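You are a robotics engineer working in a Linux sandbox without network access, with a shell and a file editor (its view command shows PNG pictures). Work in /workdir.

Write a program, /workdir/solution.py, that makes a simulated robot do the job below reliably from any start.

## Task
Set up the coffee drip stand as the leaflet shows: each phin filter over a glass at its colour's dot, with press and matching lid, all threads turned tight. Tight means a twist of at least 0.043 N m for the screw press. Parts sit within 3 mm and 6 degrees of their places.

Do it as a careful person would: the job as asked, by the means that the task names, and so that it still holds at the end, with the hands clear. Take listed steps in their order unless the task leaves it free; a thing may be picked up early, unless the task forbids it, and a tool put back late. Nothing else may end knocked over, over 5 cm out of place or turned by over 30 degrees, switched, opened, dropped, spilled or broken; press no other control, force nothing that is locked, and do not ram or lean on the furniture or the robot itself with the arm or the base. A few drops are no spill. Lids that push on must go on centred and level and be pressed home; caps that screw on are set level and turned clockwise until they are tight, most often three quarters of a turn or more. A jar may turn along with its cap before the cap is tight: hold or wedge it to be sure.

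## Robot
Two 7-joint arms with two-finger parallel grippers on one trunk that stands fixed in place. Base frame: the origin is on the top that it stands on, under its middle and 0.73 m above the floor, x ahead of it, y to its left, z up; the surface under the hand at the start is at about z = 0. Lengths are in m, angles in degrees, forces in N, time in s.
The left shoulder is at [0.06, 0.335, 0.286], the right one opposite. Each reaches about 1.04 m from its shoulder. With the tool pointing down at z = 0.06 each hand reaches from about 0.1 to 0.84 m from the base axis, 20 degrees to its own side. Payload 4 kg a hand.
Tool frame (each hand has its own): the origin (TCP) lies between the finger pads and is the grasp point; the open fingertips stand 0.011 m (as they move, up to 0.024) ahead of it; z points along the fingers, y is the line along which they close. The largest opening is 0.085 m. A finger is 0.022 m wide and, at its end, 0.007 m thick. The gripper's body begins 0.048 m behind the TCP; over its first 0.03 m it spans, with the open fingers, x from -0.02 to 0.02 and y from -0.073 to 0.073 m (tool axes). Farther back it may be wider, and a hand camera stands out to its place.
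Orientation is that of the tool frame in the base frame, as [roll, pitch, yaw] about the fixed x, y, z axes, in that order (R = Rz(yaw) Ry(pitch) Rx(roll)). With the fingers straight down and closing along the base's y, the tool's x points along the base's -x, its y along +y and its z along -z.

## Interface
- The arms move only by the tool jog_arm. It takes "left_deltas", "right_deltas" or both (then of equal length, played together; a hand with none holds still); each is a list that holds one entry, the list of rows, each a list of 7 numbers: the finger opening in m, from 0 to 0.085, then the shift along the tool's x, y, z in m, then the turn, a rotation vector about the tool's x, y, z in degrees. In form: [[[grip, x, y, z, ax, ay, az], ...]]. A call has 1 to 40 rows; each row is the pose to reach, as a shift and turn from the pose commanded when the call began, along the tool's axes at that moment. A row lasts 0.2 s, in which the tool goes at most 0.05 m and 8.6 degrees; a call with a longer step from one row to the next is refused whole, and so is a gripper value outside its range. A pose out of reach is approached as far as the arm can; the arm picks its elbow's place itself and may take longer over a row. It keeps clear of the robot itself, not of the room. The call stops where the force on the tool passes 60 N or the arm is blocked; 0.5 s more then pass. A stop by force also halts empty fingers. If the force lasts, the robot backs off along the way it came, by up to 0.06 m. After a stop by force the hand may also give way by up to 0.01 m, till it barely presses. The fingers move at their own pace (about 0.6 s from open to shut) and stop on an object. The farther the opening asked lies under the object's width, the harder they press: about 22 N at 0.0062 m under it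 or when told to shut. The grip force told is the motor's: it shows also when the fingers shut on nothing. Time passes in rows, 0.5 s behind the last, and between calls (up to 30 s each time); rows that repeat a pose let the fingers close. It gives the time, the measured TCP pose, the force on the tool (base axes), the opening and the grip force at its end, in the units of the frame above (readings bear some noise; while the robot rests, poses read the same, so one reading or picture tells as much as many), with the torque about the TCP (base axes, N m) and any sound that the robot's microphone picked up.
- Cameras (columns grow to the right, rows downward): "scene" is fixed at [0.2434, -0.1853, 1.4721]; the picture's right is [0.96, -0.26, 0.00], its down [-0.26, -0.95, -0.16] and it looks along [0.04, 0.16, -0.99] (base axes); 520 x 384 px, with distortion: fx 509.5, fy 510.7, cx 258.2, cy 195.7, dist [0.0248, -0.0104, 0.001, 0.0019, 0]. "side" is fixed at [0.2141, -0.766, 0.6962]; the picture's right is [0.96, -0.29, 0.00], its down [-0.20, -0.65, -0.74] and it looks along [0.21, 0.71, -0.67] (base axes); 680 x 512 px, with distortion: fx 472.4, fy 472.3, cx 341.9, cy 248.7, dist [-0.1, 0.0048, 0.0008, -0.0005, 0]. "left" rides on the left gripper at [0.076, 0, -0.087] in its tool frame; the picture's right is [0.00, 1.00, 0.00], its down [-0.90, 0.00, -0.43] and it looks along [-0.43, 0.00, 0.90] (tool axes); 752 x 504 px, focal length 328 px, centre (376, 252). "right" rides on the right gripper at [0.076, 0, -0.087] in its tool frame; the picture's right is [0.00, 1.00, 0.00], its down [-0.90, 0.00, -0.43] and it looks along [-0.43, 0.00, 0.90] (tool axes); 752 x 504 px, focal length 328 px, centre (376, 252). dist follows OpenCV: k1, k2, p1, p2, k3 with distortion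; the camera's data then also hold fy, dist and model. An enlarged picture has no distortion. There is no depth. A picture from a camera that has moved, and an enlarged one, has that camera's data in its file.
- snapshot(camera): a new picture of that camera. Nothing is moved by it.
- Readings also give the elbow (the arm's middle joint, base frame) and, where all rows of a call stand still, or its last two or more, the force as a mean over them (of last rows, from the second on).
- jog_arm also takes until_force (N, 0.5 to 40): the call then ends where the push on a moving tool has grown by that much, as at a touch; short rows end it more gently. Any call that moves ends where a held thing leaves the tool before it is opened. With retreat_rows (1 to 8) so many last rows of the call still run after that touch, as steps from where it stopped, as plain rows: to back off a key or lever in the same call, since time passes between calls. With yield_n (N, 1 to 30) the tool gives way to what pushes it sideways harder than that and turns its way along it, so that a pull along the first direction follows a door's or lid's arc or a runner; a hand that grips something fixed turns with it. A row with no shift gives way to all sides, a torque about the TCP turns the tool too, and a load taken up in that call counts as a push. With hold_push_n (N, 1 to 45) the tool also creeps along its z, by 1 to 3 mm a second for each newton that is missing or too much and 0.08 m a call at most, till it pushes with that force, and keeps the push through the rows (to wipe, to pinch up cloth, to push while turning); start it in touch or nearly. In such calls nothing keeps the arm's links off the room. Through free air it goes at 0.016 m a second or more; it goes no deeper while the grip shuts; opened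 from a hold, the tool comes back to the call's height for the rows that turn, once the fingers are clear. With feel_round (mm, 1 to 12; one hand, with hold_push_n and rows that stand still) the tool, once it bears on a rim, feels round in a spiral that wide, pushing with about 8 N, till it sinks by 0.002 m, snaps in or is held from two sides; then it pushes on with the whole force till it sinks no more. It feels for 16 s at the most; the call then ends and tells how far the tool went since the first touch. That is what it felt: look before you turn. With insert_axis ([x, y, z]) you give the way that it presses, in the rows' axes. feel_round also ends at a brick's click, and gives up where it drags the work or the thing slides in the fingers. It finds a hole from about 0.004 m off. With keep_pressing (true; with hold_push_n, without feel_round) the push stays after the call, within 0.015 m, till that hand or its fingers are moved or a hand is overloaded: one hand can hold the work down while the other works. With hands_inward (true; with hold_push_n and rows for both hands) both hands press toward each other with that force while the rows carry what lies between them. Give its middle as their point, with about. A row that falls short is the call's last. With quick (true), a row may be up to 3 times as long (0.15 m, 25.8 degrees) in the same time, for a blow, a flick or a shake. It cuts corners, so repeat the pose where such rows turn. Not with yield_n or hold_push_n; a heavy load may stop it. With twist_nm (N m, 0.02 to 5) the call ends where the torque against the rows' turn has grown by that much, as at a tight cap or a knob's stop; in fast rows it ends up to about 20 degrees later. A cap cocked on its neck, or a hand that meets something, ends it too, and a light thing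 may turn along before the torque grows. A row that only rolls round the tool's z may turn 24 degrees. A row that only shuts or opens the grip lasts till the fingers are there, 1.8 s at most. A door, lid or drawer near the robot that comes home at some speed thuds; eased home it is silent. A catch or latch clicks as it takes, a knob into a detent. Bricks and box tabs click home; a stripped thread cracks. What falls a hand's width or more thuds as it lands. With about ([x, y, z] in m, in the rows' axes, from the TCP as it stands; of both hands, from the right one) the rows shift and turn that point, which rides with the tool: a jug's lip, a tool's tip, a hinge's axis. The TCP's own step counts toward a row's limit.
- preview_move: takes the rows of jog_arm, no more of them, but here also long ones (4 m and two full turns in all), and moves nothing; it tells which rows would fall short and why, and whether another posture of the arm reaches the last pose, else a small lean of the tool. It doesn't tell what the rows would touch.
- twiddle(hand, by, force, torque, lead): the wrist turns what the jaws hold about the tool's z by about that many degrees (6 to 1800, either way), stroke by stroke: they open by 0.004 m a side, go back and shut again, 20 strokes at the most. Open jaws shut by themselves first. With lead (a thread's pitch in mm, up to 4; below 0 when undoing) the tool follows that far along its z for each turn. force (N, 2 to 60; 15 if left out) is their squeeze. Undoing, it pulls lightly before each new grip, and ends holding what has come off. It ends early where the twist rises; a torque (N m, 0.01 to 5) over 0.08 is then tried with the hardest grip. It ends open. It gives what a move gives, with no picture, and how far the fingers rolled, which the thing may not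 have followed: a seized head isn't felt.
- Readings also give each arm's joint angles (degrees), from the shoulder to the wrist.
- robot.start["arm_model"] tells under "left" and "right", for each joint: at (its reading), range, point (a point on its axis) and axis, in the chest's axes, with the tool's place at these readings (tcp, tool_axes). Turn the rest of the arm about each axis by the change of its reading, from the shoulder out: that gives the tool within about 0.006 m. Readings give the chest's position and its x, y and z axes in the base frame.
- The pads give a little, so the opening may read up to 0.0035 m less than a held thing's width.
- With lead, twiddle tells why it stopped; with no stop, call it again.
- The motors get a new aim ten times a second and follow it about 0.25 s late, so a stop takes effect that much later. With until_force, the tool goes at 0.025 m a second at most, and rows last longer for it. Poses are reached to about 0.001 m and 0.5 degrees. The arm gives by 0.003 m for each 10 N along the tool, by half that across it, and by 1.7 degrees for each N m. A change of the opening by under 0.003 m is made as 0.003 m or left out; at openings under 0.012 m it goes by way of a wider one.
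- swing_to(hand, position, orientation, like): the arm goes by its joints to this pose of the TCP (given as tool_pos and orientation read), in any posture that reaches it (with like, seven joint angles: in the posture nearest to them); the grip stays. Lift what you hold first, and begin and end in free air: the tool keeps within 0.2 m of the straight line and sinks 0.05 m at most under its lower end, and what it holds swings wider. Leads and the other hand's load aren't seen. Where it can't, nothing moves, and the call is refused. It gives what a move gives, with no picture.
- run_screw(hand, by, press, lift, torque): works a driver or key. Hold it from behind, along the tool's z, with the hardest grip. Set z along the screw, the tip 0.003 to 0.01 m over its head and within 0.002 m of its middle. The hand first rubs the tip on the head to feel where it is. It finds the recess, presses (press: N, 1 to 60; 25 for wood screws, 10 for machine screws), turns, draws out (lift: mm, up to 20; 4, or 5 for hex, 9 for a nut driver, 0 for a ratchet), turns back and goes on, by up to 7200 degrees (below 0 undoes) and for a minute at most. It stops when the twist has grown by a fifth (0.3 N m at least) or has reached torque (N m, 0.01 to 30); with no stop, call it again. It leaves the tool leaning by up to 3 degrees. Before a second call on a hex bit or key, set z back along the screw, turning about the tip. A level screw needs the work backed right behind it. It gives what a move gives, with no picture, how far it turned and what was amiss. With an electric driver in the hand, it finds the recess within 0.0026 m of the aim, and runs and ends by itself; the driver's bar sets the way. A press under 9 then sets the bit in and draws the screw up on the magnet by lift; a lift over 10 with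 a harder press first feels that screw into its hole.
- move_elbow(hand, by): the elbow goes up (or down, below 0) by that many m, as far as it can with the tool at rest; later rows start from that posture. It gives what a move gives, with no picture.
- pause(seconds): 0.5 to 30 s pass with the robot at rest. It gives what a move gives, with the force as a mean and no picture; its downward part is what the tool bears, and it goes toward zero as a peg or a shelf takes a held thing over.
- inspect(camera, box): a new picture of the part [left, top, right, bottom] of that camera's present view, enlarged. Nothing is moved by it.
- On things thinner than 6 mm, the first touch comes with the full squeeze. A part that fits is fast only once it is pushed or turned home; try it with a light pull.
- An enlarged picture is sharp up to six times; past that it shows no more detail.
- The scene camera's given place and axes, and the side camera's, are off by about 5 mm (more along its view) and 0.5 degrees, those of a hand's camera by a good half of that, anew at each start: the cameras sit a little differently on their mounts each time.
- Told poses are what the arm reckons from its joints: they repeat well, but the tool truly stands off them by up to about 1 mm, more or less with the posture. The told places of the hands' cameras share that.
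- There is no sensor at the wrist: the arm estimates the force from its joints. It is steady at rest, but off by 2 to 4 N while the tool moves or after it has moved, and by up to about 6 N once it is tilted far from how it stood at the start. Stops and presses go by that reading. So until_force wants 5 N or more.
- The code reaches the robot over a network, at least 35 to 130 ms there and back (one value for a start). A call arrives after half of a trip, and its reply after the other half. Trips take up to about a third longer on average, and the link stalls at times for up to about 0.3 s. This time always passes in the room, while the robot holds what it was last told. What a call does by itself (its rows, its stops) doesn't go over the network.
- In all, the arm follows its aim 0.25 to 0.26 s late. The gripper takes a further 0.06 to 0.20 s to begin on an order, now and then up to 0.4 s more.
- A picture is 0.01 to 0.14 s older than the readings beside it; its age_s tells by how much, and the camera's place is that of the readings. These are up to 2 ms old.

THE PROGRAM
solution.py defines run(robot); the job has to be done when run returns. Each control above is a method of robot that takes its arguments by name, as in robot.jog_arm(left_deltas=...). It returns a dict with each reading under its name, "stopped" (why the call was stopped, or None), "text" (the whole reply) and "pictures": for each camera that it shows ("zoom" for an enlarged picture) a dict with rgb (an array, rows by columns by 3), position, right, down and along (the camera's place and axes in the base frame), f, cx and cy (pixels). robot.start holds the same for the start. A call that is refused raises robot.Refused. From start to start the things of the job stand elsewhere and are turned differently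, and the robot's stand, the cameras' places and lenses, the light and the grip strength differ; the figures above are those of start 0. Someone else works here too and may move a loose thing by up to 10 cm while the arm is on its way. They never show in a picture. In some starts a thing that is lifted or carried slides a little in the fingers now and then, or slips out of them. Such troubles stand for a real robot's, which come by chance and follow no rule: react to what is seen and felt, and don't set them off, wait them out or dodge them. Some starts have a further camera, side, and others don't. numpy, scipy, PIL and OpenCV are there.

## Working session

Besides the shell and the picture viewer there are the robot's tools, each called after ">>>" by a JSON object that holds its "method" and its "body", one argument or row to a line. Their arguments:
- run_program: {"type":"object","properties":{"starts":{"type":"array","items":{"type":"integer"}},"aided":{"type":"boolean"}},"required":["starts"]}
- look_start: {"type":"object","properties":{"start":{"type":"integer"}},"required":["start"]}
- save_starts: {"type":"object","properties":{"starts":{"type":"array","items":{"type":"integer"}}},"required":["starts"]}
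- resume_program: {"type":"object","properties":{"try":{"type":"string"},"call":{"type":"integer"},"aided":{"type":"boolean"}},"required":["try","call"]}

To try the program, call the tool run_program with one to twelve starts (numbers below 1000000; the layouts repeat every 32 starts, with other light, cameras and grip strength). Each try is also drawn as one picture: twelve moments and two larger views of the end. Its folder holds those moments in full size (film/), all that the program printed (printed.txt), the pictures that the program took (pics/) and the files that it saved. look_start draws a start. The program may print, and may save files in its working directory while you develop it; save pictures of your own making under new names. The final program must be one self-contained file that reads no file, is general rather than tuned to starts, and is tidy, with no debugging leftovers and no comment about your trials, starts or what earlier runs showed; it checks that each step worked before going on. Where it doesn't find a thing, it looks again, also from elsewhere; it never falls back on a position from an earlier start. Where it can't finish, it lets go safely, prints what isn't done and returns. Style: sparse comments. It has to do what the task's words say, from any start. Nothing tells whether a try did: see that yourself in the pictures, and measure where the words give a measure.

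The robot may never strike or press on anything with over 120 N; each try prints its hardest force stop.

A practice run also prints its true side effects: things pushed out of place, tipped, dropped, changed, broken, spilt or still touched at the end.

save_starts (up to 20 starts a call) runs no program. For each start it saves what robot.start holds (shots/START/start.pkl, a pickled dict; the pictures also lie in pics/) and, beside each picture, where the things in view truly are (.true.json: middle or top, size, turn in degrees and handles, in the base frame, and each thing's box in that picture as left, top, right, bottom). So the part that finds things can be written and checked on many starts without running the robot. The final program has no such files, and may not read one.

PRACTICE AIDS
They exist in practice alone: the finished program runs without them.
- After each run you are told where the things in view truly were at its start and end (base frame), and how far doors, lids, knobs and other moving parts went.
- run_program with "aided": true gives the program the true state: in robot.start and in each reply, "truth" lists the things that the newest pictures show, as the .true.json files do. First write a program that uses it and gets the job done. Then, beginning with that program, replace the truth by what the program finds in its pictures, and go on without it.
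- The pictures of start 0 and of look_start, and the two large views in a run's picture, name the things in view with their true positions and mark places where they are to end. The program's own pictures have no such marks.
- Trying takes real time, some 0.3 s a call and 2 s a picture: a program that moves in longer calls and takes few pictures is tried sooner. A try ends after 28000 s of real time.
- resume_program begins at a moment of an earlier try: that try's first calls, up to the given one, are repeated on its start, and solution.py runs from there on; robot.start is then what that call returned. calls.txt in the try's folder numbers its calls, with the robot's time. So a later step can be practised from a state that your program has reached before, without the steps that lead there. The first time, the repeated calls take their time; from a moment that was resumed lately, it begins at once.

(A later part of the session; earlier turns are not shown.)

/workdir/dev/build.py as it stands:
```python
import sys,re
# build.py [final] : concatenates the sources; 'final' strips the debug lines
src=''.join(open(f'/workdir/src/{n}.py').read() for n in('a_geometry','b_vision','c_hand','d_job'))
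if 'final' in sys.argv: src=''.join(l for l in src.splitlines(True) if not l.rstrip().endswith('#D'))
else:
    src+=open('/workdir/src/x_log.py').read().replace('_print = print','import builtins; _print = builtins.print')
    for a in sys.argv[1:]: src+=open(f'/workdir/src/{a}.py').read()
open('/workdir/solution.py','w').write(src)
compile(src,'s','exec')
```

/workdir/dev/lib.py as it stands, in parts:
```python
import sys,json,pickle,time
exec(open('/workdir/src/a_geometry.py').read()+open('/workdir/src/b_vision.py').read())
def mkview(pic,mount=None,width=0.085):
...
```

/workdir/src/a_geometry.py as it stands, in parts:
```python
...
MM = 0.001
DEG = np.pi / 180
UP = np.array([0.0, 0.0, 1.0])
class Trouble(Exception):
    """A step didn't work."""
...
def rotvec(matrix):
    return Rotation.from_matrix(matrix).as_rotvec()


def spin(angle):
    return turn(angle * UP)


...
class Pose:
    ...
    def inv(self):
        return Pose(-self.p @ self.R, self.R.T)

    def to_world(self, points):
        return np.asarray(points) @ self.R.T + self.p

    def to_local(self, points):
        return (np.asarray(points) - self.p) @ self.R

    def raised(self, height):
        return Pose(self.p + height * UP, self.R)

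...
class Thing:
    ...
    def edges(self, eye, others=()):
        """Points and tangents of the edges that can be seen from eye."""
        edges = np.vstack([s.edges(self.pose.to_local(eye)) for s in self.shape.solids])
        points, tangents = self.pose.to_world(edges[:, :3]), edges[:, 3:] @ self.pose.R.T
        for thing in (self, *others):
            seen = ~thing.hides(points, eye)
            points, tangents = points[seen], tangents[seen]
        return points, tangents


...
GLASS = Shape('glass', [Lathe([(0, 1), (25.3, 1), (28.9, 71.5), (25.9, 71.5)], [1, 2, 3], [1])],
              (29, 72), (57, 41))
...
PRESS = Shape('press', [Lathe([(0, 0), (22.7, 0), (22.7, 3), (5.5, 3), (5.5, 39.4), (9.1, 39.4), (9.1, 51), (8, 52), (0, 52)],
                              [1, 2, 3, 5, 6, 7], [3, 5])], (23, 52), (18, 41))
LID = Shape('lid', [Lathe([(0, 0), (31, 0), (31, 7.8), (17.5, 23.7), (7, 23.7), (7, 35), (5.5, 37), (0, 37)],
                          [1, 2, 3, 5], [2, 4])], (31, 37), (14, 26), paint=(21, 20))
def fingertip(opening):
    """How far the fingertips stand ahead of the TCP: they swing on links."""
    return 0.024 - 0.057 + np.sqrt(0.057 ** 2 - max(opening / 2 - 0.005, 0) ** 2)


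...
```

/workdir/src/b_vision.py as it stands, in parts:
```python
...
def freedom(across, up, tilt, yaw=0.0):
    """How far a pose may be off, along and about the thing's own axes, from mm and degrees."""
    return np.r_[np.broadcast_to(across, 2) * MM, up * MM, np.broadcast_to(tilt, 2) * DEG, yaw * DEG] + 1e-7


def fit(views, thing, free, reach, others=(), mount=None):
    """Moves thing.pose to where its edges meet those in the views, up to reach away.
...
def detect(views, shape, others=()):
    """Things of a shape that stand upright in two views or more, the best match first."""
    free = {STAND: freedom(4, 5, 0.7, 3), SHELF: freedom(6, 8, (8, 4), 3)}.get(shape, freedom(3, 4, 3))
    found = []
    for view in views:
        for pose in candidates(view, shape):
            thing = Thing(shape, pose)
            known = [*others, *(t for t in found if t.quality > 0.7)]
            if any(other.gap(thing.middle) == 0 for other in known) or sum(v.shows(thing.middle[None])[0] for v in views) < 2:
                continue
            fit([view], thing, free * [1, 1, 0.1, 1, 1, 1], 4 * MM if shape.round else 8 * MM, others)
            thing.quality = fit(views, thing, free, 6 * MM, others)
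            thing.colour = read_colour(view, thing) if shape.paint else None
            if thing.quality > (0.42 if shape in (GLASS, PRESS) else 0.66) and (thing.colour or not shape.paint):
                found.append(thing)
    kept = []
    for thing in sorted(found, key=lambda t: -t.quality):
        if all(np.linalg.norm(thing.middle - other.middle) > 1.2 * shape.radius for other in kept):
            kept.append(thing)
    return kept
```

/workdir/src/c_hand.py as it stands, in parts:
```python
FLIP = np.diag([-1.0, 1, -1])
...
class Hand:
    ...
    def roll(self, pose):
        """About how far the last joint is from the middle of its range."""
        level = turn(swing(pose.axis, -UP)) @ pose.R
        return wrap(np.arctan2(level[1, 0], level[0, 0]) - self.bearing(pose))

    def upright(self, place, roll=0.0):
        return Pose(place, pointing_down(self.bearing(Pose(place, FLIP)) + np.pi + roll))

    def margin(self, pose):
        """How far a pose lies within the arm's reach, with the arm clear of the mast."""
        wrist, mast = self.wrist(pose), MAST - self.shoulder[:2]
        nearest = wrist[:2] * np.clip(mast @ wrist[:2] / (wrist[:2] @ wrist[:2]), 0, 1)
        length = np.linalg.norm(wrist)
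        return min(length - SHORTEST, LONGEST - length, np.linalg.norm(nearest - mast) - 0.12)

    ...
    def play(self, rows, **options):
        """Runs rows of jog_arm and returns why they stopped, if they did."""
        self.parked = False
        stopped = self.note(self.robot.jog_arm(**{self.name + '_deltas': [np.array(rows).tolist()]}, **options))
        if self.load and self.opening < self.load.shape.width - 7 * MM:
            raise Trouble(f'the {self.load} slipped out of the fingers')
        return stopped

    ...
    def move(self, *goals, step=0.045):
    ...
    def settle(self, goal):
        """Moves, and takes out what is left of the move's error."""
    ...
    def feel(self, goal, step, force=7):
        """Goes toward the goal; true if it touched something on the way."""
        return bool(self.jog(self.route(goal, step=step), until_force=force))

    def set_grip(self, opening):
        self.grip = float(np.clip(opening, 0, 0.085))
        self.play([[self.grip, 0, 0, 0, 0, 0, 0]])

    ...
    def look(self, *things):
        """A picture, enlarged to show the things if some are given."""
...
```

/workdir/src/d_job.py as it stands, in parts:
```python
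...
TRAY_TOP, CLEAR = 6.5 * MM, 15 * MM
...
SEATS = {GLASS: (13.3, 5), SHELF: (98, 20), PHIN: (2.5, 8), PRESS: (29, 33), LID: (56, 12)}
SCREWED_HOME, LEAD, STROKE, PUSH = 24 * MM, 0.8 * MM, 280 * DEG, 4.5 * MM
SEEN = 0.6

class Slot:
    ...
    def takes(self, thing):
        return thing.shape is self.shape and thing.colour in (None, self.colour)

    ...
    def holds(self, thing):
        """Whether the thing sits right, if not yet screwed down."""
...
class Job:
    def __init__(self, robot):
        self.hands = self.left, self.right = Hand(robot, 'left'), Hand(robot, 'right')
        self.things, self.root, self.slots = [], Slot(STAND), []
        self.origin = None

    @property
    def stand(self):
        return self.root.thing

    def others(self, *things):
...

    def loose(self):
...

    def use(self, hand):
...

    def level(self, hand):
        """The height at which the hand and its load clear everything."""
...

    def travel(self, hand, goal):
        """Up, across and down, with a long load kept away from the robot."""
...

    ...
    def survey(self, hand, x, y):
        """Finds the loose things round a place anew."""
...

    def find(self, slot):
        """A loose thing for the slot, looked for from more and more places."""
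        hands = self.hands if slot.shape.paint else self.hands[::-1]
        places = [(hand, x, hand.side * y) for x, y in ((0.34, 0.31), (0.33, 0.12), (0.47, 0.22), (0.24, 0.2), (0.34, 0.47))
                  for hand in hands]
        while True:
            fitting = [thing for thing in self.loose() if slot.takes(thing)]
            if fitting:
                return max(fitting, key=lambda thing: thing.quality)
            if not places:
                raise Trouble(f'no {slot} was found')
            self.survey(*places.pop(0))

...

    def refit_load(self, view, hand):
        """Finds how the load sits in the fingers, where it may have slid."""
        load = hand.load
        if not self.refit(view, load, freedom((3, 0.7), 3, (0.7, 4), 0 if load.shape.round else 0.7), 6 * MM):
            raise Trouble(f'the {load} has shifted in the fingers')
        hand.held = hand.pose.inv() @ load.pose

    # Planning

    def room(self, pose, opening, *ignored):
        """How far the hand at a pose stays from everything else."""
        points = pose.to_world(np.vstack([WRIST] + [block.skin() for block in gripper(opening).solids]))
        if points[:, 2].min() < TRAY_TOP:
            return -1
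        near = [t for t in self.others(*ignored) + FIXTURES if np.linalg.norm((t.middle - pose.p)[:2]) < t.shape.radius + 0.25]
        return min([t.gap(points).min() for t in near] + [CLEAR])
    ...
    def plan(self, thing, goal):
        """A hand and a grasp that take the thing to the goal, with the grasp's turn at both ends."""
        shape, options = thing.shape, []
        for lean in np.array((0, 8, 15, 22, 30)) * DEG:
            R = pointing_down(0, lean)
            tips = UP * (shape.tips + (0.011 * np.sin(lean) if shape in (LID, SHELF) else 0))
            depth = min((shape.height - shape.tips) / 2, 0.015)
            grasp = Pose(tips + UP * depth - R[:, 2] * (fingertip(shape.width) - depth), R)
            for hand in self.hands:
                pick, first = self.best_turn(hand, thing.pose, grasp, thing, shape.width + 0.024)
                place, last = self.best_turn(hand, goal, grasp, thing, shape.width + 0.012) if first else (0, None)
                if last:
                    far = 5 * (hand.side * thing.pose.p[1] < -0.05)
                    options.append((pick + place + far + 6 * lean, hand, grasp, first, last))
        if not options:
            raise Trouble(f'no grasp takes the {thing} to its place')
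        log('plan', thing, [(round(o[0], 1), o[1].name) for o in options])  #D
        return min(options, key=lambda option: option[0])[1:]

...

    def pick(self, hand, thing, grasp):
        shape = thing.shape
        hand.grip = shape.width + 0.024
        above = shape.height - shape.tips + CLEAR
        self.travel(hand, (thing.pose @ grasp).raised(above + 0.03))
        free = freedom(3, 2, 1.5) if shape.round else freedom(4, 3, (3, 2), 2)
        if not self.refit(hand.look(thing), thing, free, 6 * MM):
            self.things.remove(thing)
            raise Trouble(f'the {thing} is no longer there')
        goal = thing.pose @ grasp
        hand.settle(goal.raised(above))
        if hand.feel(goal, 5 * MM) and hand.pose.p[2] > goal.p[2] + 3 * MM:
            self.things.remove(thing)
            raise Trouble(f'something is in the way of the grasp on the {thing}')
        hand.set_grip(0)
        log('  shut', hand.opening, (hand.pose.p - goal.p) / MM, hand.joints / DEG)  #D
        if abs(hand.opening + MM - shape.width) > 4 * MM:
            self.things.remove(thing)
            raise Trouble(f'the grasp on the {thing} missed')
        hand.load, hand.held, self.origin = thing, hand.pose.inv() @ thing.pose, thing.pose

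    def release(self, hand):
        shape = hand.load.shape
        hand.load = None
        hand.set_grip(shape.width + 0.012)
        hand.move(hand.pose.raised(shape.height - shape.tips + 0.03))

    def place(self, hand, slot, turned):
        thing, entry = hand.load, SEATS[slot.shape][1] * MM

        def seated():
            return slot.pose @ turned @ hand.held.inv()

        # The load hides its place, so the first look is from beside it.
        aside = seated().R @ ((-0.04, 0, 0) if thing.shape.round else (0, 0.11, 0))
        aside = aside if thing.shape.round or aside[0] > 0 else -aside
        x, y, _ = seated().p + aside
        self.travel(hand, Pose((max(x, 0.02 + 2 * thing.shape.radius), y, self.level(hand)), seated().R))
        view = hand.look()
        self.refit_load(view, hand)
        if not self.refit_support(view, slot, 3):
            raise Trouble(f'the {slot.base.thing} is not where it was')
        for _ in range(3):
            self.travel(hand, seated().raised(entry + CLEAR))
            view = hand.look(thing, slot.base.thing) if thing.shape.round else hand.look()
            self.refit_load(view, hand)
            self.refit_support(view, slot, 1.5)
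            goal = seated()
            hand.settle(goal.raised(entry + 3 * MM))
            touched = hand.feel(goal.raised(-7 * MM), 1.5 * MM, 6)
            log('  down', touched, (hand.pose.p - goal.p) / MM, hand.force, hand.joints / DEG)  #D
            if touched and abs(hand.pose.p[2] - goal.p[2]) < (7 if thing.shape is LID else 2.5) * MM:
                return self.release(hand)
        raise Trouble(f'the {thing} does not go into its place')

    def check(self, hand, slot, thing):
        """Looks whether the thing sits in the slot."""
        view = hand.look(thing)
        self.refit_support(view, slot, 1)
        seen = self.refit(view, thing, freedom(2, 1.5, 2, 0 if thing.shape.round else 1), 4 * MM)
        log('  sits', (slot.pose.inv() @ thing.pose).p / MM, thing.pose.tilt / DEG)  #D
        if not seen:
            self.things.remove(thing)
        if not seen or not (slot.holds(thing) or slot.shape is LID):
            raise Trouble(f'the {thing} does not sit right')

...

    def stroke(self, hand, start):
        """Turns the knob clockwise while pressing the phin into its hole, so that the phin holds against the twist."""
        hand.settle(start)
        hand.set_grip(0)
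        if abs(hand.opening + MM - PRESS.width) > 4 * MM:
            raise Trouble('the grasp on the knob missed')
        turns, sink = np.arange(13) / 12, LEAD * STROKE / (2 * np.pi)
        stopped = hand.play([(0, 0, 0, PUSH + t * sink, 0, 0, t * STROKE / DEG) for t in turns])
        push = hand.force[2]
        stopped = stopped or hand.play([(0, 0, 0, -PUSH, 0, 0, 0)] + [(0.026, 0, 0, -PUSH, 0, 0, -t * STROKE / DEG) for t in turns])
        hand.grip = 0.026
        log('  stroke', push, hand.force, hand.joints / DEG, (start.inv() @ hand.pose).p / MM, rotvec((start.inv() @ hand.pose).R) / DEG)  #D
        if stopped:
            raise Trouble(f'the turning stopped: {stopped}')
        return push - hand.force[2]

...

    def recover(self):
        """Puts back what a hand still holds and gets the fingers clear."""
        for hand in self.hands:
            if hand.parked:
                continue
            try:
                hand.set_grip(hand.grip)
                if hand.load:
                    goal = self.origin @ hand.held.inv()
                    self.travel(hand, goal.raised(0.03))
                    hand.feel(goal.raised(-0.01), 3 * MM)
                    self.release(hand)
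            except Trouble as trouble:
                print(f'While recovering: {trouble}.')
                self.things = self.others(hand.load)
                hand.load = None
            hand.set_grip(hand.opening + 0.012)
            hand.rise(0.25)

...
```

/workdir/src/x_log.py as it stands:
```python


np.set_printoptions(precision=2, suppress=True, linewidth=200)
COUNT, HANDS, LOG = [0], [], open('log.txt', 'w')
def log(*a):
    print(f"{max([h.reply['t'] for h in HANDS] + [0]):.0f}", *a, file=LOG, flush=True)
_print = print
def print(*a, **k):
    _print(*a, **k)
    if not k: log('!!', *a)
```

View /workdir/v/a.png

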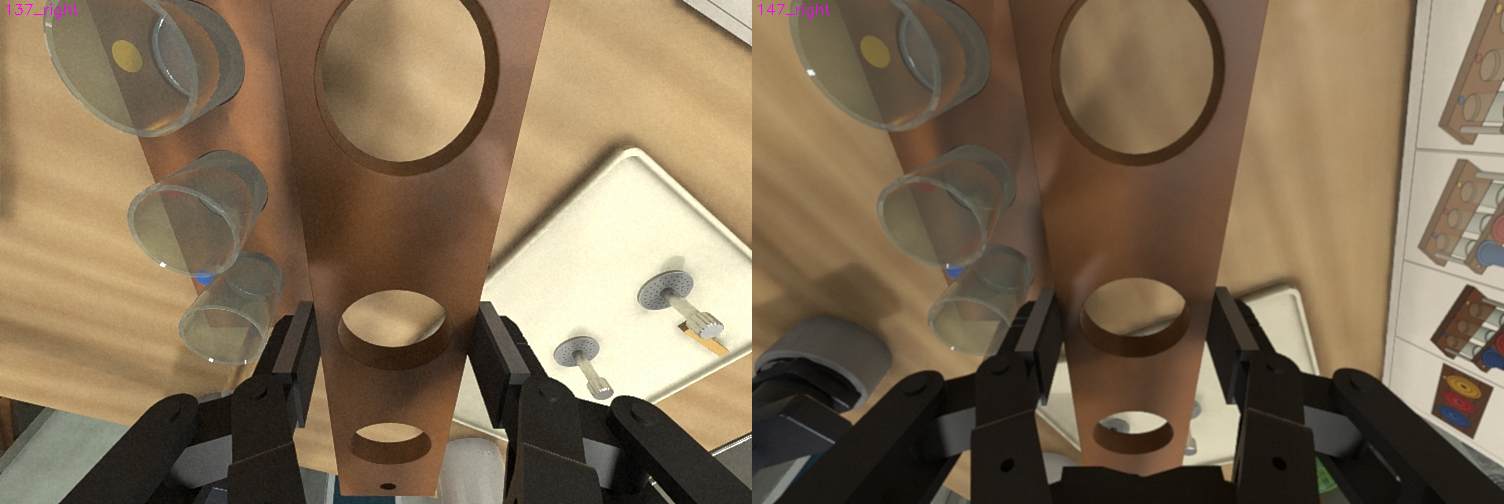

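```bash
cd /workdir; python3 - <<'E'
def sub(p,a,b):
    s=open(p).read(); assert s.count(a)==1,(p,a,s.count(a)); open(p,'w').write(s.replace(a,b))
A,B,C,D=('src/a_geometry.py','src/b_vision.py','src/c_hand.py','src/d_job.py')
sub(A,"        for thing in (self, *others):\n","        for thing in (self, *(other for other in others if other.shape is not GLASS)):\n")
sub(B,"(0.42 if shape in (GLASS, PRESS) else 0.66)","(0.5 if shape in (GLASS, PRESS) else 0.66)")
sub(B,"""        if all(np.linalg.norm(thing.middle - other.middle) > 1.2 * shape.radius for other in kept):
""","""        rivals = kept + [other for other in others if shape.round and other.shape.round]
        if all(np.linalg.norm(thing.middle - other.middle) > 1.2 * shape.radius for other in rivals):
""")
sub(D,"        self.origin = None\n","        self.origin = self.doubt = None\n")
s=open(D).read()
i,j=s.index("    def find(self, slot):"),s.index("    # Planning")
s=s[:i]+'''    def lose(self, thing, why):
        """Forgets where a thing is, so that it is looked for again round there."""
        self.things, self.doubt = self.others(thing), thing.middle
        return Trouble(why)

    def find(self, slot):
        """A loose thing for the slot, looked for from more and more places."""
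        if self.doubt is not None:
            x, y, _ = self.doubt
            self.doubt = None
            self.survey(self.left if y > 0 else self.right, np.clip(x, 0.26, 0.46), np.clip(y, -0.45, 0.47))
        hands = self.hands if slot.shape.paint else self.hands[::-1]
        places = [(hand, x, hand.side * y) for x, y in ((0.34, 0.31), (0.33, 0.12), (0.47, 0.22), (0.24, 0.2), (0.34, 0.47))
                  for hand in hands]
        while True:
            fitting = [thing for thing in self.loose() if slot.takes(thing)]
            if fitting:
                return max(fitting, key=lambda thing: thing.quality)
            if not places:
                raise Trouble(f'no {slot} was found')
            self.survey(*places.pop(0))

    def refit(self, view, thing, free, reach, guesses=()):
        """Corrects a thing's pose from a picture, if that shows it. Other guesses are tried unless it fits well."""
        best = Thing(thing.shape, thing.pose)
        for pose in (thing.pose, *guesses):
            trial = Thing(thing.shape, pose)
            trial.quality = fit([view], trial, free, reach, self.others(thing))
            best = max(best, trial, key=lambda t: t.quality)
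            if best.quality > 0.78 and np.linalg.norm(best.middle - thing.middle) < 3 * MM:
                break
        dump(view, thing, self.others(thing), free, reach, best)  #D
        if best.quality > SEEN:
            thing.pose = best.pose
        return best.quality > SEEN

    def refit_support(self, view, slot, across):
        support = slot.base.thing
        return self.refit(view, support, freedom(across, 0, 0, 0 if support.shape.round else across / 3), 2 * across * MM)

    def refit_load(self, view, hand):
        """Finds how the load sits in the fingers, where it may have slid."""
        load = hand.load
        free = freedom((3, 0.7), 3, (0.7, 4), 0 if load.shape.round else 0.7)
        if not self.refit(view, load, free, 6 * MM, [load.pose.raised(-slide * MM) for slide in (7, 14, 21)]):
            raise Trouble(f'the {load} has shifted in the fingers')
        hand.held = hand.pose.inv() @ load.pose

'''+s[j:]
i,j=s.index("    def pick(self"),s.index("    def release(self")
s=s[:i]+'''    def pick(self, hand, thing, grasp):
        shape = thing.shape
        hand.grip = shape.width + 0.024
        above = shape.height - shape.tips + CLEAR
        self.travel(hand, (thing.pose @ grasp).raised(above + 0.03))
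        free = freedom(3, 2, 1) if shape.round else freedom(4, 3, (3, 2), 2)
        if not self.refit(hand.look(thing), thing, free, 6 * MM):
            raise self.lose(thing, f'the {thing} is no longer there')
        goal = thing.pose @ grasp
        hand.settle(goal.raised(above))
        if hand.feel(goal, 5 * MM) and hand.pose.p[2] > goal.p[2] + 3 * MM:
            raise self.lose(thing, f'something is in the way of the grasp on the {thing}')
        if not self.refit(hand.look(thing), thing, free / 2, 4 * MM):
            raise self.lose(thing, f'the {thing} is not between the fingers')
        hand.set_grip(0)
        log('  shut', hand.opening, (hand.pose.p - goal.p) / MM, hand.joints / DEG)  #D
        if abs(hand.opening + MM - shape.width) > 4 * MM:
            raise self.lose(thing, f'the grasp on the {thing} missed')
        hand.load, hand.held, self.origin = thing, hand.pose.inv() @ thing.pose, thing.pose

'''+s[j:]
i,j=s.index("    def stroke(self"),s.index("    def recover(self")
s=s[:i]+'''    def stroke(self, hand, start, depth):
        """Turns the knob clockwise, pushing down by depth so that the phin holds against the twist. Returns the push."""
        off, turns = hand.pose.inv() @ start, np.arange(13) / 12
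        poses = [off, off] + [off @ Pose((0, 0, depth + t * SINK), spin(t * STROKE)) for t in turns]
        rows = [np.r_[0, pose.p, 0, 0, max(k - 2, 0) / 12 * STROKE / DEG] for k, pose in enumerate(poses)]
        rows[0][0] = hand.grip
        stopped = hand.play(rows)
        push, width = hand.force[2], hand.opening
        stopped = stopped or hand.play([(0, 0, 0, -depth, 0, 0, 0)] + [(hand.grip, 0, 0, -depth, 0, 0, -t * STROKE / DEG) for t in turns])
        log('  stroke', round(depth / MM, 1), push, width, hand.force, hand.joints / DEG, (start.inv() @ hand.pose).p / MM, rotvec((start.inv() @ hand.pose).R) / DEG)  #D
        if stopped or abs(width + MM - PRESS.width) > 4 * MM:
            raise Trouble(f'the turning failed: {stopped or "the knob is not between the fingers"}')
        return push - hand.force[2]

    def screw(self, slot):
        """Runs the press down to its stop, then turns on so that the phin is dragged round with it."""
        press, phin = slot.thing, slot.base.thing
        knob, depth = PRESS.tips + fingertip(PRESS.width), 4.5 * MM
        hand = self.use(max(self.hands, key=lambda h: min(h.margin(Pose(press.pose.p + knob * UP, FLIP)), 0.04) - 0.01 * h.parked))
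        hand.grip = PRESS.width + 0.009
        for _ in range(5):
            self.travel(hand, hand.upright(press.pose.p + (knob + 0.03) * UP, STROKE / 2))
            view = hand.look(press, phin)
            if not self.refit_support(view, slot, 1.5):
                raise Trouble(f'the {phin} is not where it was')
            press.pose = phin.pose @ Pose((0, 0, phin.pose.to_local(press.pose.p)[2]))
            if not self.refit(view, press, freedom(0.3, 2, 1), 4 * MM):
                raise Trouble('the press is not to be seen in its phin')
            left = phin.pose.to_local(press.pose.p)[2] - SCREWED_HOME
            log('screw', hand.name, left / MM)  #D
            home, pushes = left < 0.9 * MM, []
            for k in range(3 if home else int(np.ceil(left / SINK))):
                press.pose = phin.pose @ Pose((0, 0, SCREWED_HOME + max(left - k * SINK, 0)))
                start = hand.upright(press.pose.p + knob * UP, STROKE / 2)
                if k % 4 == 0:
                    hand.settle(start)
                pushes.append(self.stroke(hand, start, depth))
                depth = np.clip(depth + (PUSH - pushes[-1]) * 0.2 * MM, 3 * MM, 6.5 * MM)
            if home and max(pushes[1:]) > 0.7 * PUSH:
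                return hand.move(hand.pose.raised(0.04))
        raise Trouble(f'the press in the {phin} does not get tight')

'''+s[j:]
open(D,'w').write(s)
sub(D,"SCREWED_HOME, LEAD, STROKE, PUSH = 24 * MM, 0.8 * MM, 280 * DEG, 4.5 * MM\n","# The press's height at its stop; a stroke's turn, the press's descent in it and the push (N) that goes with it.\nSCREWED_HOME, STROKE, SINK, PUSH = 24 * MM, 280 * DEG, 0.62 * MM, 8\n")
sub(D,"""        # The load hides its place, so the first look is from beside it.
        aside = seated().R @ ((-0.04, 0, 0) if thing.shape.round else (0, 0.11, 0))
        aside = aside if thing.shape.round or aside[0] > 0 else -aside
        x, y, _ = seated().p + aside
        self.travel(hand, Pose((max(x, 0.02 + 2 * thing.shape.radius), y, self.level(hand)), seated().R))
""","""        # The load hides its place, so the first look is from beside it, or with the shelf held across the stand.
        if thing.shape.round:
            (x, y, _), R = seated().to_world((-0.04, 0, 0)), seated().R
        else:
            (x, y, _), R = seated().p, spin(-np.copysign(np.pi / 2, hand.roll(seated()))) @ seated().R
        self.travel(hand, Pose((max(x, 0.02 + 2 * thing.shape.radius), y, self.level(hand)), R))
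""")
sub(D,"""        if not seen:
            self.things.remove(thing)
        if not seen or not (slot.holds(thing) or slot.shape is LID):
""","""        if not seen:
            raise self.lose(thing, f'the {thing} is not in its place')
        if not (slot.holds(thing) or slot.shape is LID):
""")
sub(D,"""                self.things = self.others(hand.load)
                hand.load = None
""","""                if hand.load:
                    self.lose(hand.load, trouble)
                hand.load = None
""")
sub(D,"        log('plan', thing, [(round(o[0], 1), o[1].name) for o in options])  #D\n","        log('plan', thing, sorted(f'{o[0]:.1f} {o[1].name} {Pose(R=o[2].R @ FLIP).tilt / DEG:.0f}' for o in options)[:2])  #D\n")
E
cat >> src/x_log.py <<'E'
import pickle
DUMP = open('fits.pkl', 'wb')
def flat(t): return (t.shape.name, t.colour, t.pose.p, t.pose.R)
def dump(view, thing, others, free, reach, best):
    log('  refit', COUNT[0], thing, f'{best.quality:.2f}', (best.pose.p - thing.pose.p) / MM, rotvec(best.pose.R @ thing.pose.R.T) / DEG)
    pickle.dump(dict(n=COUNT[0], cam=(view.pose.p, view.pose.R), tool=(view.fingers.pose.p, view.fingers.pose.R), opening=2 * view.fingers.shape.solids[-1].low[1],
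                     thing=flat(thing), best=flat(best), q=best.quality, others=[flat(t) for t in others], free=free, reach=reach), DUMP)
    DUMP.flush()
E
python3 dev/build.py
```

```text
(no output)
```

>>> {"method": "run_program", "body": {
  "starts": [0,1,10,18]
}}

```text
start 0: the program ran to its end; ended at 856 s after 429 calls; force stops 0; side effects: none; picture: runs/017_start0/film.png
truly, at the start (base frame, m): drip stand middle [0.318, 0.079, 0.059], turned -152.0 degrees; filter shelf middle [0.294, -0.381, 0.021], turned -4.0 degrees; drip glass middle [0.208, -0.196, 0.042], turned -94.0 degrees; gold phin middle [0.355, 0.304, 0.037], turned -90.0 degrees; gold phin lid middle [0.462, 0.434, 0.025], turned -90.0 degrees; drip glass middle [0.308, -0.204, 0.042], turned -94.0 degrees; red phin middle [0.462, 0.304, 0.037], turned -90.0 degrees; red phin lid middle [0.248, 0.434, 0.025], turned -90.0 degrees; drip glass middle [0.407, -0.212, 0.042], turned -94.0 degrees; blue phin middle [0.248, 0.304, 0.037], turned -90.0 degrees; blue phin lid middle [0.355, 0.434, 0.025], turned -90.0 degrees; screw press middle [0.201, -0.283, 0.032], turned -94.0 degrees; screw press middle [0.301, -0.29, 0.032], turned -94.0 degrees; screw press middle [0.401, -0.298, 0.032], turned -94.0 degrees; table chilli sauce bottle flip cap middle [0.43, 0.699, 0.177], turned to -0.0 degrees (shut 0.0, open 150.0); table chilli sauce bottle middle [0.43, 0.7, 0.091], turned 20.0 degrees
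truly, at the end (base frame, m): drip stand middle [0.318, 0.079, 0.059], turned -152.0 degrees; filter shelf middle [0.317, 0.079, 0.104], turned 28.0 degrees; drip glass middle [0.247, 0.041, 0.049], turned -80.0 degrees; gold phin middle [0.388, 0.116, 0.131], turned 53.0 degrees; gold phin lid middle [0.388, 0.116, 0.175], turned -137.0 degrees; drip glass middle [0.318, 0.079, 0.049], turned -66.0 degrees; red phin middle [0.318, 0.078, 0.131], turned 88.0 degrees; red phin lid middle [0.317, 0.078, 0.175], turned -167.0 degrees; drip glass middle [0.39, 0.117, 0.049], turned -51.0 degrees; blue phin middle [0.246, 0.041, 0.131], turned 14.0 degrees; blue phin lid middle [0.247, 0.042, 0.175], turned -167.0 degrees; screw press middle [0.318, 0.078, 0.15], turned 144.0 degrees; screw press middle [0.246, 0.041, 0.15], turned 145.0 degrees; screw press middle [0.388, 0.116, 0.15], turned 138.0 degrees; table chilli sauce bottle middle [0.43, 0.7, 0.091], turned 20.0 degrees; phin tray middle [0.355, 0.389, 0.007], turned -90.0 degrees
truly, parts that move: table chilli sauce bottle flip cap turns from 0 (shut) to 150 (open) degrees: -0 at the start, -0 to -0 on the way, -0 at the end
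The drip stand is set up.

start 1: the program ran to its end; ended at 839 s after 454 calls; force stops 0; side effects: none; picture: runs/017_start1/film.png
truly, at the start (base frame, m): drip stand middle [0.271, 0.1, 0.059], turned -114.0 degrees; filter shelf middle [0.309, -0.345, 0.021], turned 1.0 degrees; drip glass middle [0.205, -0.17, 0.042], turned -89.0 degrees; gold phin middle [0.305, 0.354, 0.037], turned -90.0 degrees; gold phin lid middle [0.412, 0.484, 0.025], turned -90.0 degrees; drip glass middle [0.305, -0.167, 0.042], turned -89.0 degrees; red phin middle [0.412, 0.332, 0.037], turned -144.0 degrees; red phin lid middle [0.198, 0.484, 0.025], turned -90.0 degrees; drip glass middle [0.405, -0.165, 0.042], turned -89.0 degrees; blue phin middle [0.198, 0.354, 0.037], turned -90.0 degrees; blue phin lid middle [0.305, 0.484, 0.025], turned -90.0 degrees; screw press middle [0.207, -0.257, 0.032], turned -89.0 degrees; screw press middle [0.307, -0.254, 0.032], turned -89.0 degrees; screw press middle [0.407, -0.252, 0.032], turned -89.0 degrees; table chilli sauce bottle flip cap middle [0.38, 0.749, 0.177], turned to -0.0 degrees (shut 0.0, open 150.0); phin tray middle [0.305, 0.439, 0.007], turned -90.0 degrees
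truly, at the end (base frame, m): drip stand middle [0.271, 0.1, 0.059], turned -114.0 degrees; filter shelf middle [0.272, 0.1, 0.104], turned 66.0 degrees; drip glass middle [0.272, 0.1, 0.049], turned -68.0 degrees; gold phin middle [0.305, 0.174, 0.131], turned 55.0 degrees; gold phin lid middle [0.306, 0.174, 0.175], turned -144.0 degrees; drip glass middle [0.239, 0.027, 0.049], turned -50.0 degrees; red phin middle [0.273, 0.101, 0.131], turned -8.0 degrees; red phin lid middle [0.274, 0.1, 0.175], turned 171.0 degrees; drip glass middle [0.304, 0.173, 0.049], turned -48.0 degrees; blue phin middle [0.241, 0.027, 0.131], turned 14.0 degrees; blue phin lid middle [0.241, 0.027, 0.175], turned -174.0 degrees; screw press middle [0.305, 0.174, 0.15], turned 150.0 degrees; screw press middle [0.241, 0.027, 0.15], turned 149.0 degrees; table chilli sauce bottle flip cap middle [0.38, 0.749, 0.177], turned to -0.0 degrees (shut 0.0, open 150.0); phin tray middle [0.305, 0.439, 0.007], turned -90.0 degrees; table chilli sauce bottle middle [0.38, 0.75, 0.091], turned 20.0 degrees
truly, parts that move: table chilli sauce bottle flip cap turns from 0 (shut) to 150 (open) degrees: -0 at the start, -0 to -0 on the way, -0 at the end
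Trouble with the shelf: the shelf does not sit right.
Trouble with the press at the red dot: the press is no longer there.
The drip stand is set up.

start 10: the program ran to its end; ended at 356 s after 242 calls; force stops 0; side effects: none; picture: runs/017_start10/film.png
truly, at the start (base frame, m): drip stand middle [0.205, 0.195, 0.059], turned 176.0 degrees; filter shelf middle [0.337, -0.377, 0.021], turned 12.0 degrees; drip glass middle [0.205, -0.155, 0.042], turned -90.0 degrees; gold phin middle [0.305, 0.354, 0.037], turned -90.0 degrees; gold phin lid middle [0.412, 0.484, 0.025], turned -90.0 degrees; drip glass middle [0.305, -0.155, 0.042], turned -90.0 degrees; red phin middle [0.454, 0.241, 0.031], turned -27.0 degrees; red phin lid middle [0.198, 0.484, 0.025], turned -90.0 degrees; drip glass middle [0.405, -0.155, 0.042], turned -90.0 degrees; blue phin middle [0.198, 0.354, 0.037], turned -90.0 degrees; blue phin lid middle [0.305, 0.484, 0.025], turned -90.0 degrees; screw press middle [0.205, -0.242, 0.032], turned -90.0 degrees; screw press middle [0.305, -0.242, 0.032], turned -90.0 degrees; screw press middle [0.405, -0.242, 0.032], turned -90.0 degrees; table chilli sauce bottle flip cap middle [0.38, 0.749, 0.177], turned to -0.0 degrees (shut 0.0, open 150.0); table chilli sauce bottle middle [0.38, 0.75, 0.091], turned 20.0 degrees
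truly, at the end (base frame, m): drip stand middle [0.205, 0.195, 0.059], turned 176.0 degrees; filter shelf middle [0.206, 0.195, 0.104], turned -4.0 degrees; drip glass middle [0.205, 0.194, 0.049], turned -128.0 degrees; gold phin middle [0.305, 0.354, 0.037], turned -90.0 degrees; gold phin lid middle [0.412, 0.484, 0.025], turned -90.0 degrees; drip glass middle [0.126, 0.2, 0.049], turned -91.0 degrees; red phin middle [0.454, 0.241, 0.031], turned -27.0 degrees; red phin lid middle [0.198, 0.484, 0.025], turned -90.0 degrees; drip glass middle [0.284, 0.189, 0.049], turned -94.0 degrees; blue phin middle [0.198, 0.354, 0.037], turned -90.0 degrees; blue phin lid middle [0.305, 0.484, 0.025], turned -90.0 degrees; screw press middle [0.205, -0.242, 0.032], turned -90.0 degrees; screw press middle [0.305, -0.242, 0.032], turned -90.0 degrees; screw press middle [0.405, -0.242, 0.032], turned -90.0 degrees; table chilli sauce bottle flip cap middle [0.38, 0.749, 0.177], turned to -0.0 degrees (shut 0.0, open 150.0); phin tray middle [0.305, 0.439, 0.007], turned -90.0 degrees
truly, parts that move: table chilli sauce bottle flip cap turns from 0 (shut) to 150 (open) degrees: -0 at the start, -0 to -0 on the way, -0 at the end
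Trouble with the glass at the blue dot: the glass has shifted in the fingers.
Trouble with the glass at the blue dot: the glass does not sit right.
Trouble with the shelf: the shelf does not sit right.
Trouble with the shelf: the shelf does not sit right.
Trouble with the shelf: the shelf does not sit right.
Trouble with the shelf: the shelf does not sit right.
Not done: shelf, phin at the gold dot, phin at the red dot, phin at the blue dot, press at the gold dot, press at the red dot, press at the blue dot, lid at the gold dot, lid at the red dot, lid at the blue dot.

start 18: the program ran to its end; ended at 844 s after 436 calls; force stops 0; side effects: none; picture: runs/017_start18/film.png
truly, at the start (base frame, m): drip stand middle [0.202, 0.102, 0.059], turned -42.0 degrees; filter shelf middle [0.304, -0.331, 0.021], turned 2.0 degrees; drip glass middle [0.196, -0.158, 0.042], turned -88.0 degrees; gold phin middle [0.305, 0.354, 0.037], turned -90.0 degrees; gold phin lid middle [0.412, 0.484, 0.025], turned -90.0 degrees; drip glass middle [0.296, -0.154, 0.042], turned -88.0 degrees; red phin middle [0.424, 0.375, 0.037], turned 134.0 degrees; red phin lid middle [0.198, 0.484, 0.025], turned -90.0 degrees; drip glass middle [0.396, -0.149, 0.042], turned -88.0 degrees; blue phin middle [0.198, 0.354, 0.037], turned -90.0 degrees; blue phin lid middle [0.305, 0.484, 0.025], turned -90.0 degrees; screw press middle [0.2, -0.245, 0.032], turned -88.0 degrees; screw press middle [0.3, -0.24, 0.032], turned -88.0 degrees; screw press middle [0.4, -0.236, 0.032], turned -88.0 degrees; phin tray middle [0.305, 0.439, 0.007], turned -90.0 degrees; table chilli sauce bottle flip cap middle [0.38, 0.749, 0.177], turned to -0.0 degrees (shut 0.0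, open 150.0)
truly, at the end (base frame, m): drip stand middle [0.202, 0.102, 0.059], turned -42.0 degrees; filter shelf middle [0.203, 0.102, 0.104], turned -42.0 degrees; drip glass middle [0.261, 0.049, 0.049], turned -26.0 degrees; gold phin middle [0.144, 0.155, 0.131], turned 8.0 degrees; gold phin lid middle [0.144, 0.155, 0.175], turned 169.0 degrees; drip glass middle [0.201, 0.103, 0.049], turned -41.0 degrees; red phin middle [0.203, 0.103, 0.131], turned -50.0 degrees; red phin lid middle [0.203, 0.103, 0.175], turned 168.0 degrees; drip glass middle [0.142, 0.156, 0.049], turned -114.0 degrees; blue phin middle [0.262, 0.047, 0.131], turned 88.0 degrees; blue phin lid middle [0.262, 0.046, 0.175], turned -176.0 degrees; screw press middle [0.203, 0.103, 0.15], turned -150.0 degrees; screw press middle [0.144, 0.155, 0.15], turned 85.0 degrees; screw press middle [0.262, 0.047, 0.15], turned -149.0 degrees; table chilli sauce bottle flip cap middle [0.38, 0.749, 0.177], turned to -0.0 degrees (shut 0.0, open 150.0); phin tray middle [0.305, 0.439, 0.007], turned -90.0 degrees
truly, parts that move: table chilli sauce bottle flip cap turns from 0 (shut) to 150 (open) degrees: -0 at the start, -0 to -0 on the way, -0 at the end
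The drip stand is set up.
```

```bash
cd /workdir; sed -n '/= glass at the blue/,$p' runs/017_start10/log.txt | cut -c1-170 | head -95
```

```text
137 ===== glass at the blue dot
137 plan glass ['1.8 right 15', '2.5 right 22']
140   refit 27 glass 0.84 [-0.48  1.65 -2.58] [ 0.68  0.77 -0.  ]
146   refit 28 glass 0.84 [ 0.31  0.09 -0.21] [-0.11 -0.01  0.  ]
148   shut 0.0551 [-0.18  0.86 -0.07] [ 44.6  33.    9.8 118.2  -4.3  44.1  12.9]
152   refit 29 glass 0.37 [-5.75 -1.84  1.73] [-2.17  4.09  0.04]
152 !! Trouble with the glass at the blue dot: the glass has shifted in the fingers.
164 ===== glass at the blue dot
164 plan glass ['1.8 right 15', '2.5 right 22']
166   refit 30 glass 0.85 [-3.   -0.85  6.61] [ 0.07  0.03 -0.  ]
172   refit 31 glass 0.90 [ 0.63 -0.16 -0.21] [-0.08  0.08  0.  ]
174   shut 0.0574 [-0.18 -0.42 -0.27] [ 42.1  32.9  10.6 118.7  -9.5  44.3   5.4]
178   refit 32 glass 0.81 [0.08 0.14 0.18] [-0.27  0.02  0.01]
178   refit 32 stand 0.66 [-0.05 -0.19  0.  ] [-0.   -0.   -0.17]
180   refit 33 glass 0.82 [-0.13  0.12  0.11] [ 0.03 -0.05 -0.  ]
180   refit 33 stand 0.49 [ 0.27  0.68 -0.01] [0.   0.   0.07]
187   down True [ 0.17  0.19 -2.26] [ 2.  -2.1 -0.1] [ 78.3  50.6   4.8  75.  -17.2  65.4 -40.4]
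189   refit 34 stand 0.46 [ 0.53  0.65 -0.01] [0.   0.   0.04]
189   refit 34 glass 0.96 [-0.01  0.31 -0.21] [ 0.15 -0.52 -0.  ]
189   sits [-0.74 -0.36 -2.46] 0.16300211838057863
189 !! Trouble with the glass at the blue dot: the glass does not sit right.
192 ===== glass at the blue dot
192 plan glass ['2.3 left 22', '3.5 left 30']
202   refit 35 glass 0.95 [ 0.82 -1.42  1.11] [ 0.06 -0.14 -0.  ]
208   refit 36 glass 0.85 [ 0.33 -0.26  0.02] [ 0.04 -0.01 -0.  ]
210   shut 0.0574 [0.35 0.13 0.1 ] [ 17.7  33.5 -43.4 139.8  21.5  37.5 -45.3]
212   refit 37 glass 0.78 [ 0.3  -0.26  0.57] [-0.05 -0.01  0.  ]
212   refit 37 stand 0.76 [ 1.71  0.13 -0.04] [0.02 0.   1.07]
215   refit 38 glass 0.78 [-0.78  0.36 -0.35] [-0.11  0.15  0.  ]
215   refit 38 stand 0.56 [-0.44 -0.32  0.01] [-0.01 -0.   -0.32]
219   down True [-0.25  0.26 -0.56] [ 0.2  1.4 -0.5] [ 15.6  34.4 -44.2 139.2  21.3  38.1 -44.9]
221   refit 39 stand 0.49 [-0.55 -0.19  0.01] [-0.01 -0.   -0.28]
221   refit 39 glass 0.93 [ 0.6  -0.3  -0.91] [ 0.16 -1.06 -0.  ]
221   sits [-0.48  0.14 -1.46] 0.07379698892702978
221 ===== shelf
221 plan shelf ['0.5 right 0', '1.3 right 8']
229   refit 40 shelf 0.91 [ 0.6  -0.18 -1.48] [-1.26  0.03 -0.05]
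234   refit 41 shelf 0.89 [0.74 0.08 0.24] [-0.09  0.15 -0.02]
236   shut 0.0559 [ 0.03 -0.23  0.03] [-13.   30.6  -0.5 136.1  -8.5  14.5  33.2]
240   refit 42 shelf 0.94 [-0.66  0.07  0.28] [0.18 0.44 0.01]
240   refit 42 stand 0.63 [-2.47  0.05  0.05] [-0.02 -0.   -0.95]
244   refit 43 shelf 0.90 [-0.58 -0.68 -0.13] [ 0.03 -0.02  0.07]
244   refit 43 stand 0.32 [ 0.62 -0.34 -0.01] [0.   0.   0.16]
252   down True [ 0.14  0.13 -1.29] [ 0.5 -2.1  2.2] [ 72.8  42.8  -2.2  79.8   1.   58.3 -78.3]
254   refit 44 stand 0.73 [ 0.54 -0.22 -0.01] [0.   0.   0.19]
254   refit 44 shelf 0.94 [-0.4  -0.21 -0.1 ] [ 0.32  0.01 -0.31]
254   sits [ 0.63 -0.03 -1.39] 0.8080756983197526
254 !! Trouble with the shelf: the shelf does not sit right.
257 ===== shelf
257 plan shelf ['1.0 left 8', '1.7 left 15']
266   refit 45 shelf 0.97 [ 0.63 -0.46  0.55] [-0.03 -0.29  0.05]
271   refit 46 shelf 0.92 [ 0.46 -0.06  0.63] [-0.03 -0.08  0.04]
273   shut 0.0559 [-0.05 -0.05  0.05] [ -2.9  17.1 -45.9 138.   11.7  37.3 -48.2]
277   refit 47 shelf 0.95 [-0.43 -0.49 -0.16] [-0.04  0.36  0.2 ]
277   refit 47 stand 0.70 [ 0.32 -0.69 -0.01] [0.01 0.   0.34]
281   refit 48 shelf 0.95 [-0.01  0.07  0.13] [-0.31 -0.03 -0.03]
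281   refit 48 stand 0.41 [ 1.02  0.18 -0.02] [-0.01 -0.   -0.26]
288   down True [0.29 0.19 0.1 ] [-0.9 -0.3  1.9] [ -3.4  17.9 -46.9 137.5  12.5  38.2 -49.7]
290   refit 49 stand 0.69 [ 0.81 -0.31 -0.02] [-0.01 -0.   -0.34]
290   refit 49 shelf 0.96 [-0.38 -0.26 -0.81] [ 0.18 -0.36 -0.06]
290   sits [ 0.76 -0.12 -0.71] 0.4694326159839078
290 !! Trouble with the shelf: the shelf does not sit right.
293 ===== shelf
293 plan shelf ['1.0 left 8', '1.7 left 15']
295   refit 50 shelf 0.96 [-0.19  0.02 -0.08] [0.06 0.03 0.01]
300   refit 51 shelf 0.92 [0.42 0.1  0.43] [-0.   -0.09  0.02]
302   shut 0.0559 [ 0.05 -0.06  0.83] [ -4.   17.5 -47.1 137.7  12.   37.7 -49. ]
306   refit 52 shelf 0.93 [-0.17 -0.24  0.45] [ 0.02  0.19 -0.11]
306   refit 52 stand 0.72 [-0.66  0.32  0.01] [0.01 0.   0.33]
310   refit 53 shelf 0.95 [-0.24 -0.38 -0.34] [-0.18 -0.03 -0.13]
310   refit 53 stand 0.45 [ 0.77 -0.02 -0.02] [-0.   -0.   -0.23]
318   down True [-0.09 -0.28 -0.22] [-1.4 -0.7 -1.9] [ -4.2  18.2 -47.9 137.3  13.1  38.5 -50.7]
320   refit 54 stand 0.68 [ 0.53  0.21 -0.01] [-0.   -0.   -0.21]
320   refit 54 shelf 0.96 [-0.45 -0.14 -0.56] [-0.13 -0.29  0.03]
320   sits [ 0.85  0.58 -0.81] 0.4877854179482074
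320 !! Trouble with the shelf: the shelf does not sit right.
323 ===== shelf
323 plan shelf ['1.0 left 8', '1.7 left 15']
324   refit 55 shelf 0.95 [0.08 0.13 0.07] [ 0.01 -0.   -0.01]
329   refit 56 shelf 0.93 [0.19 0.04 0.32] [-0.04 -0.05  0.06]
331   shut 0.0559 [-0.34  0.52  0.17] [ -4.3  17.5 -48.1 138.2  13.2  37.2 -50.6]
336   refit 57 shelf 0.94 [ 0.39 -0.65 -0.14] [-0.06  0.12  0.01]
336   refit 57 stand 0.72 [-0.23 -0.75  0.  ] [0.01 0.   0.25]
340   refit 58 shelf 0.95 [-0.71 -0.48  0.32] [-0.19  0.05 -0.09]
340   refit 58 stand 0.39 [ 0.56  0.4  -0.01] [-0.01 -0.   -0.26]
347   down True [-0.36  0.59 -0.2 ] [ 0.6 -1.7 -0.2] [ -5.1  18.3 -49.3 137.8  14.2  37.9 -52.1]
349   refit 59 stand 0.72 [ 0.69  0.67 -0.01] [-0.01 -0.   -0.43]
349   refit 59 shelf 0.95 [ 0.06  0.46 -0.46] [-0.04 -0.38 -0.23]
349   sits [ 0.84 -0.35 -0.67] 0.41943077460951117
349 !! Trouble with the shelf: the shelf does not sit right.
356 !! Not done: shelf, phin at the gold dot, phin at the red dot, phin at the blue dot, press at the gold dot, press at the red dot, press at the blue dot, lid at the go
```

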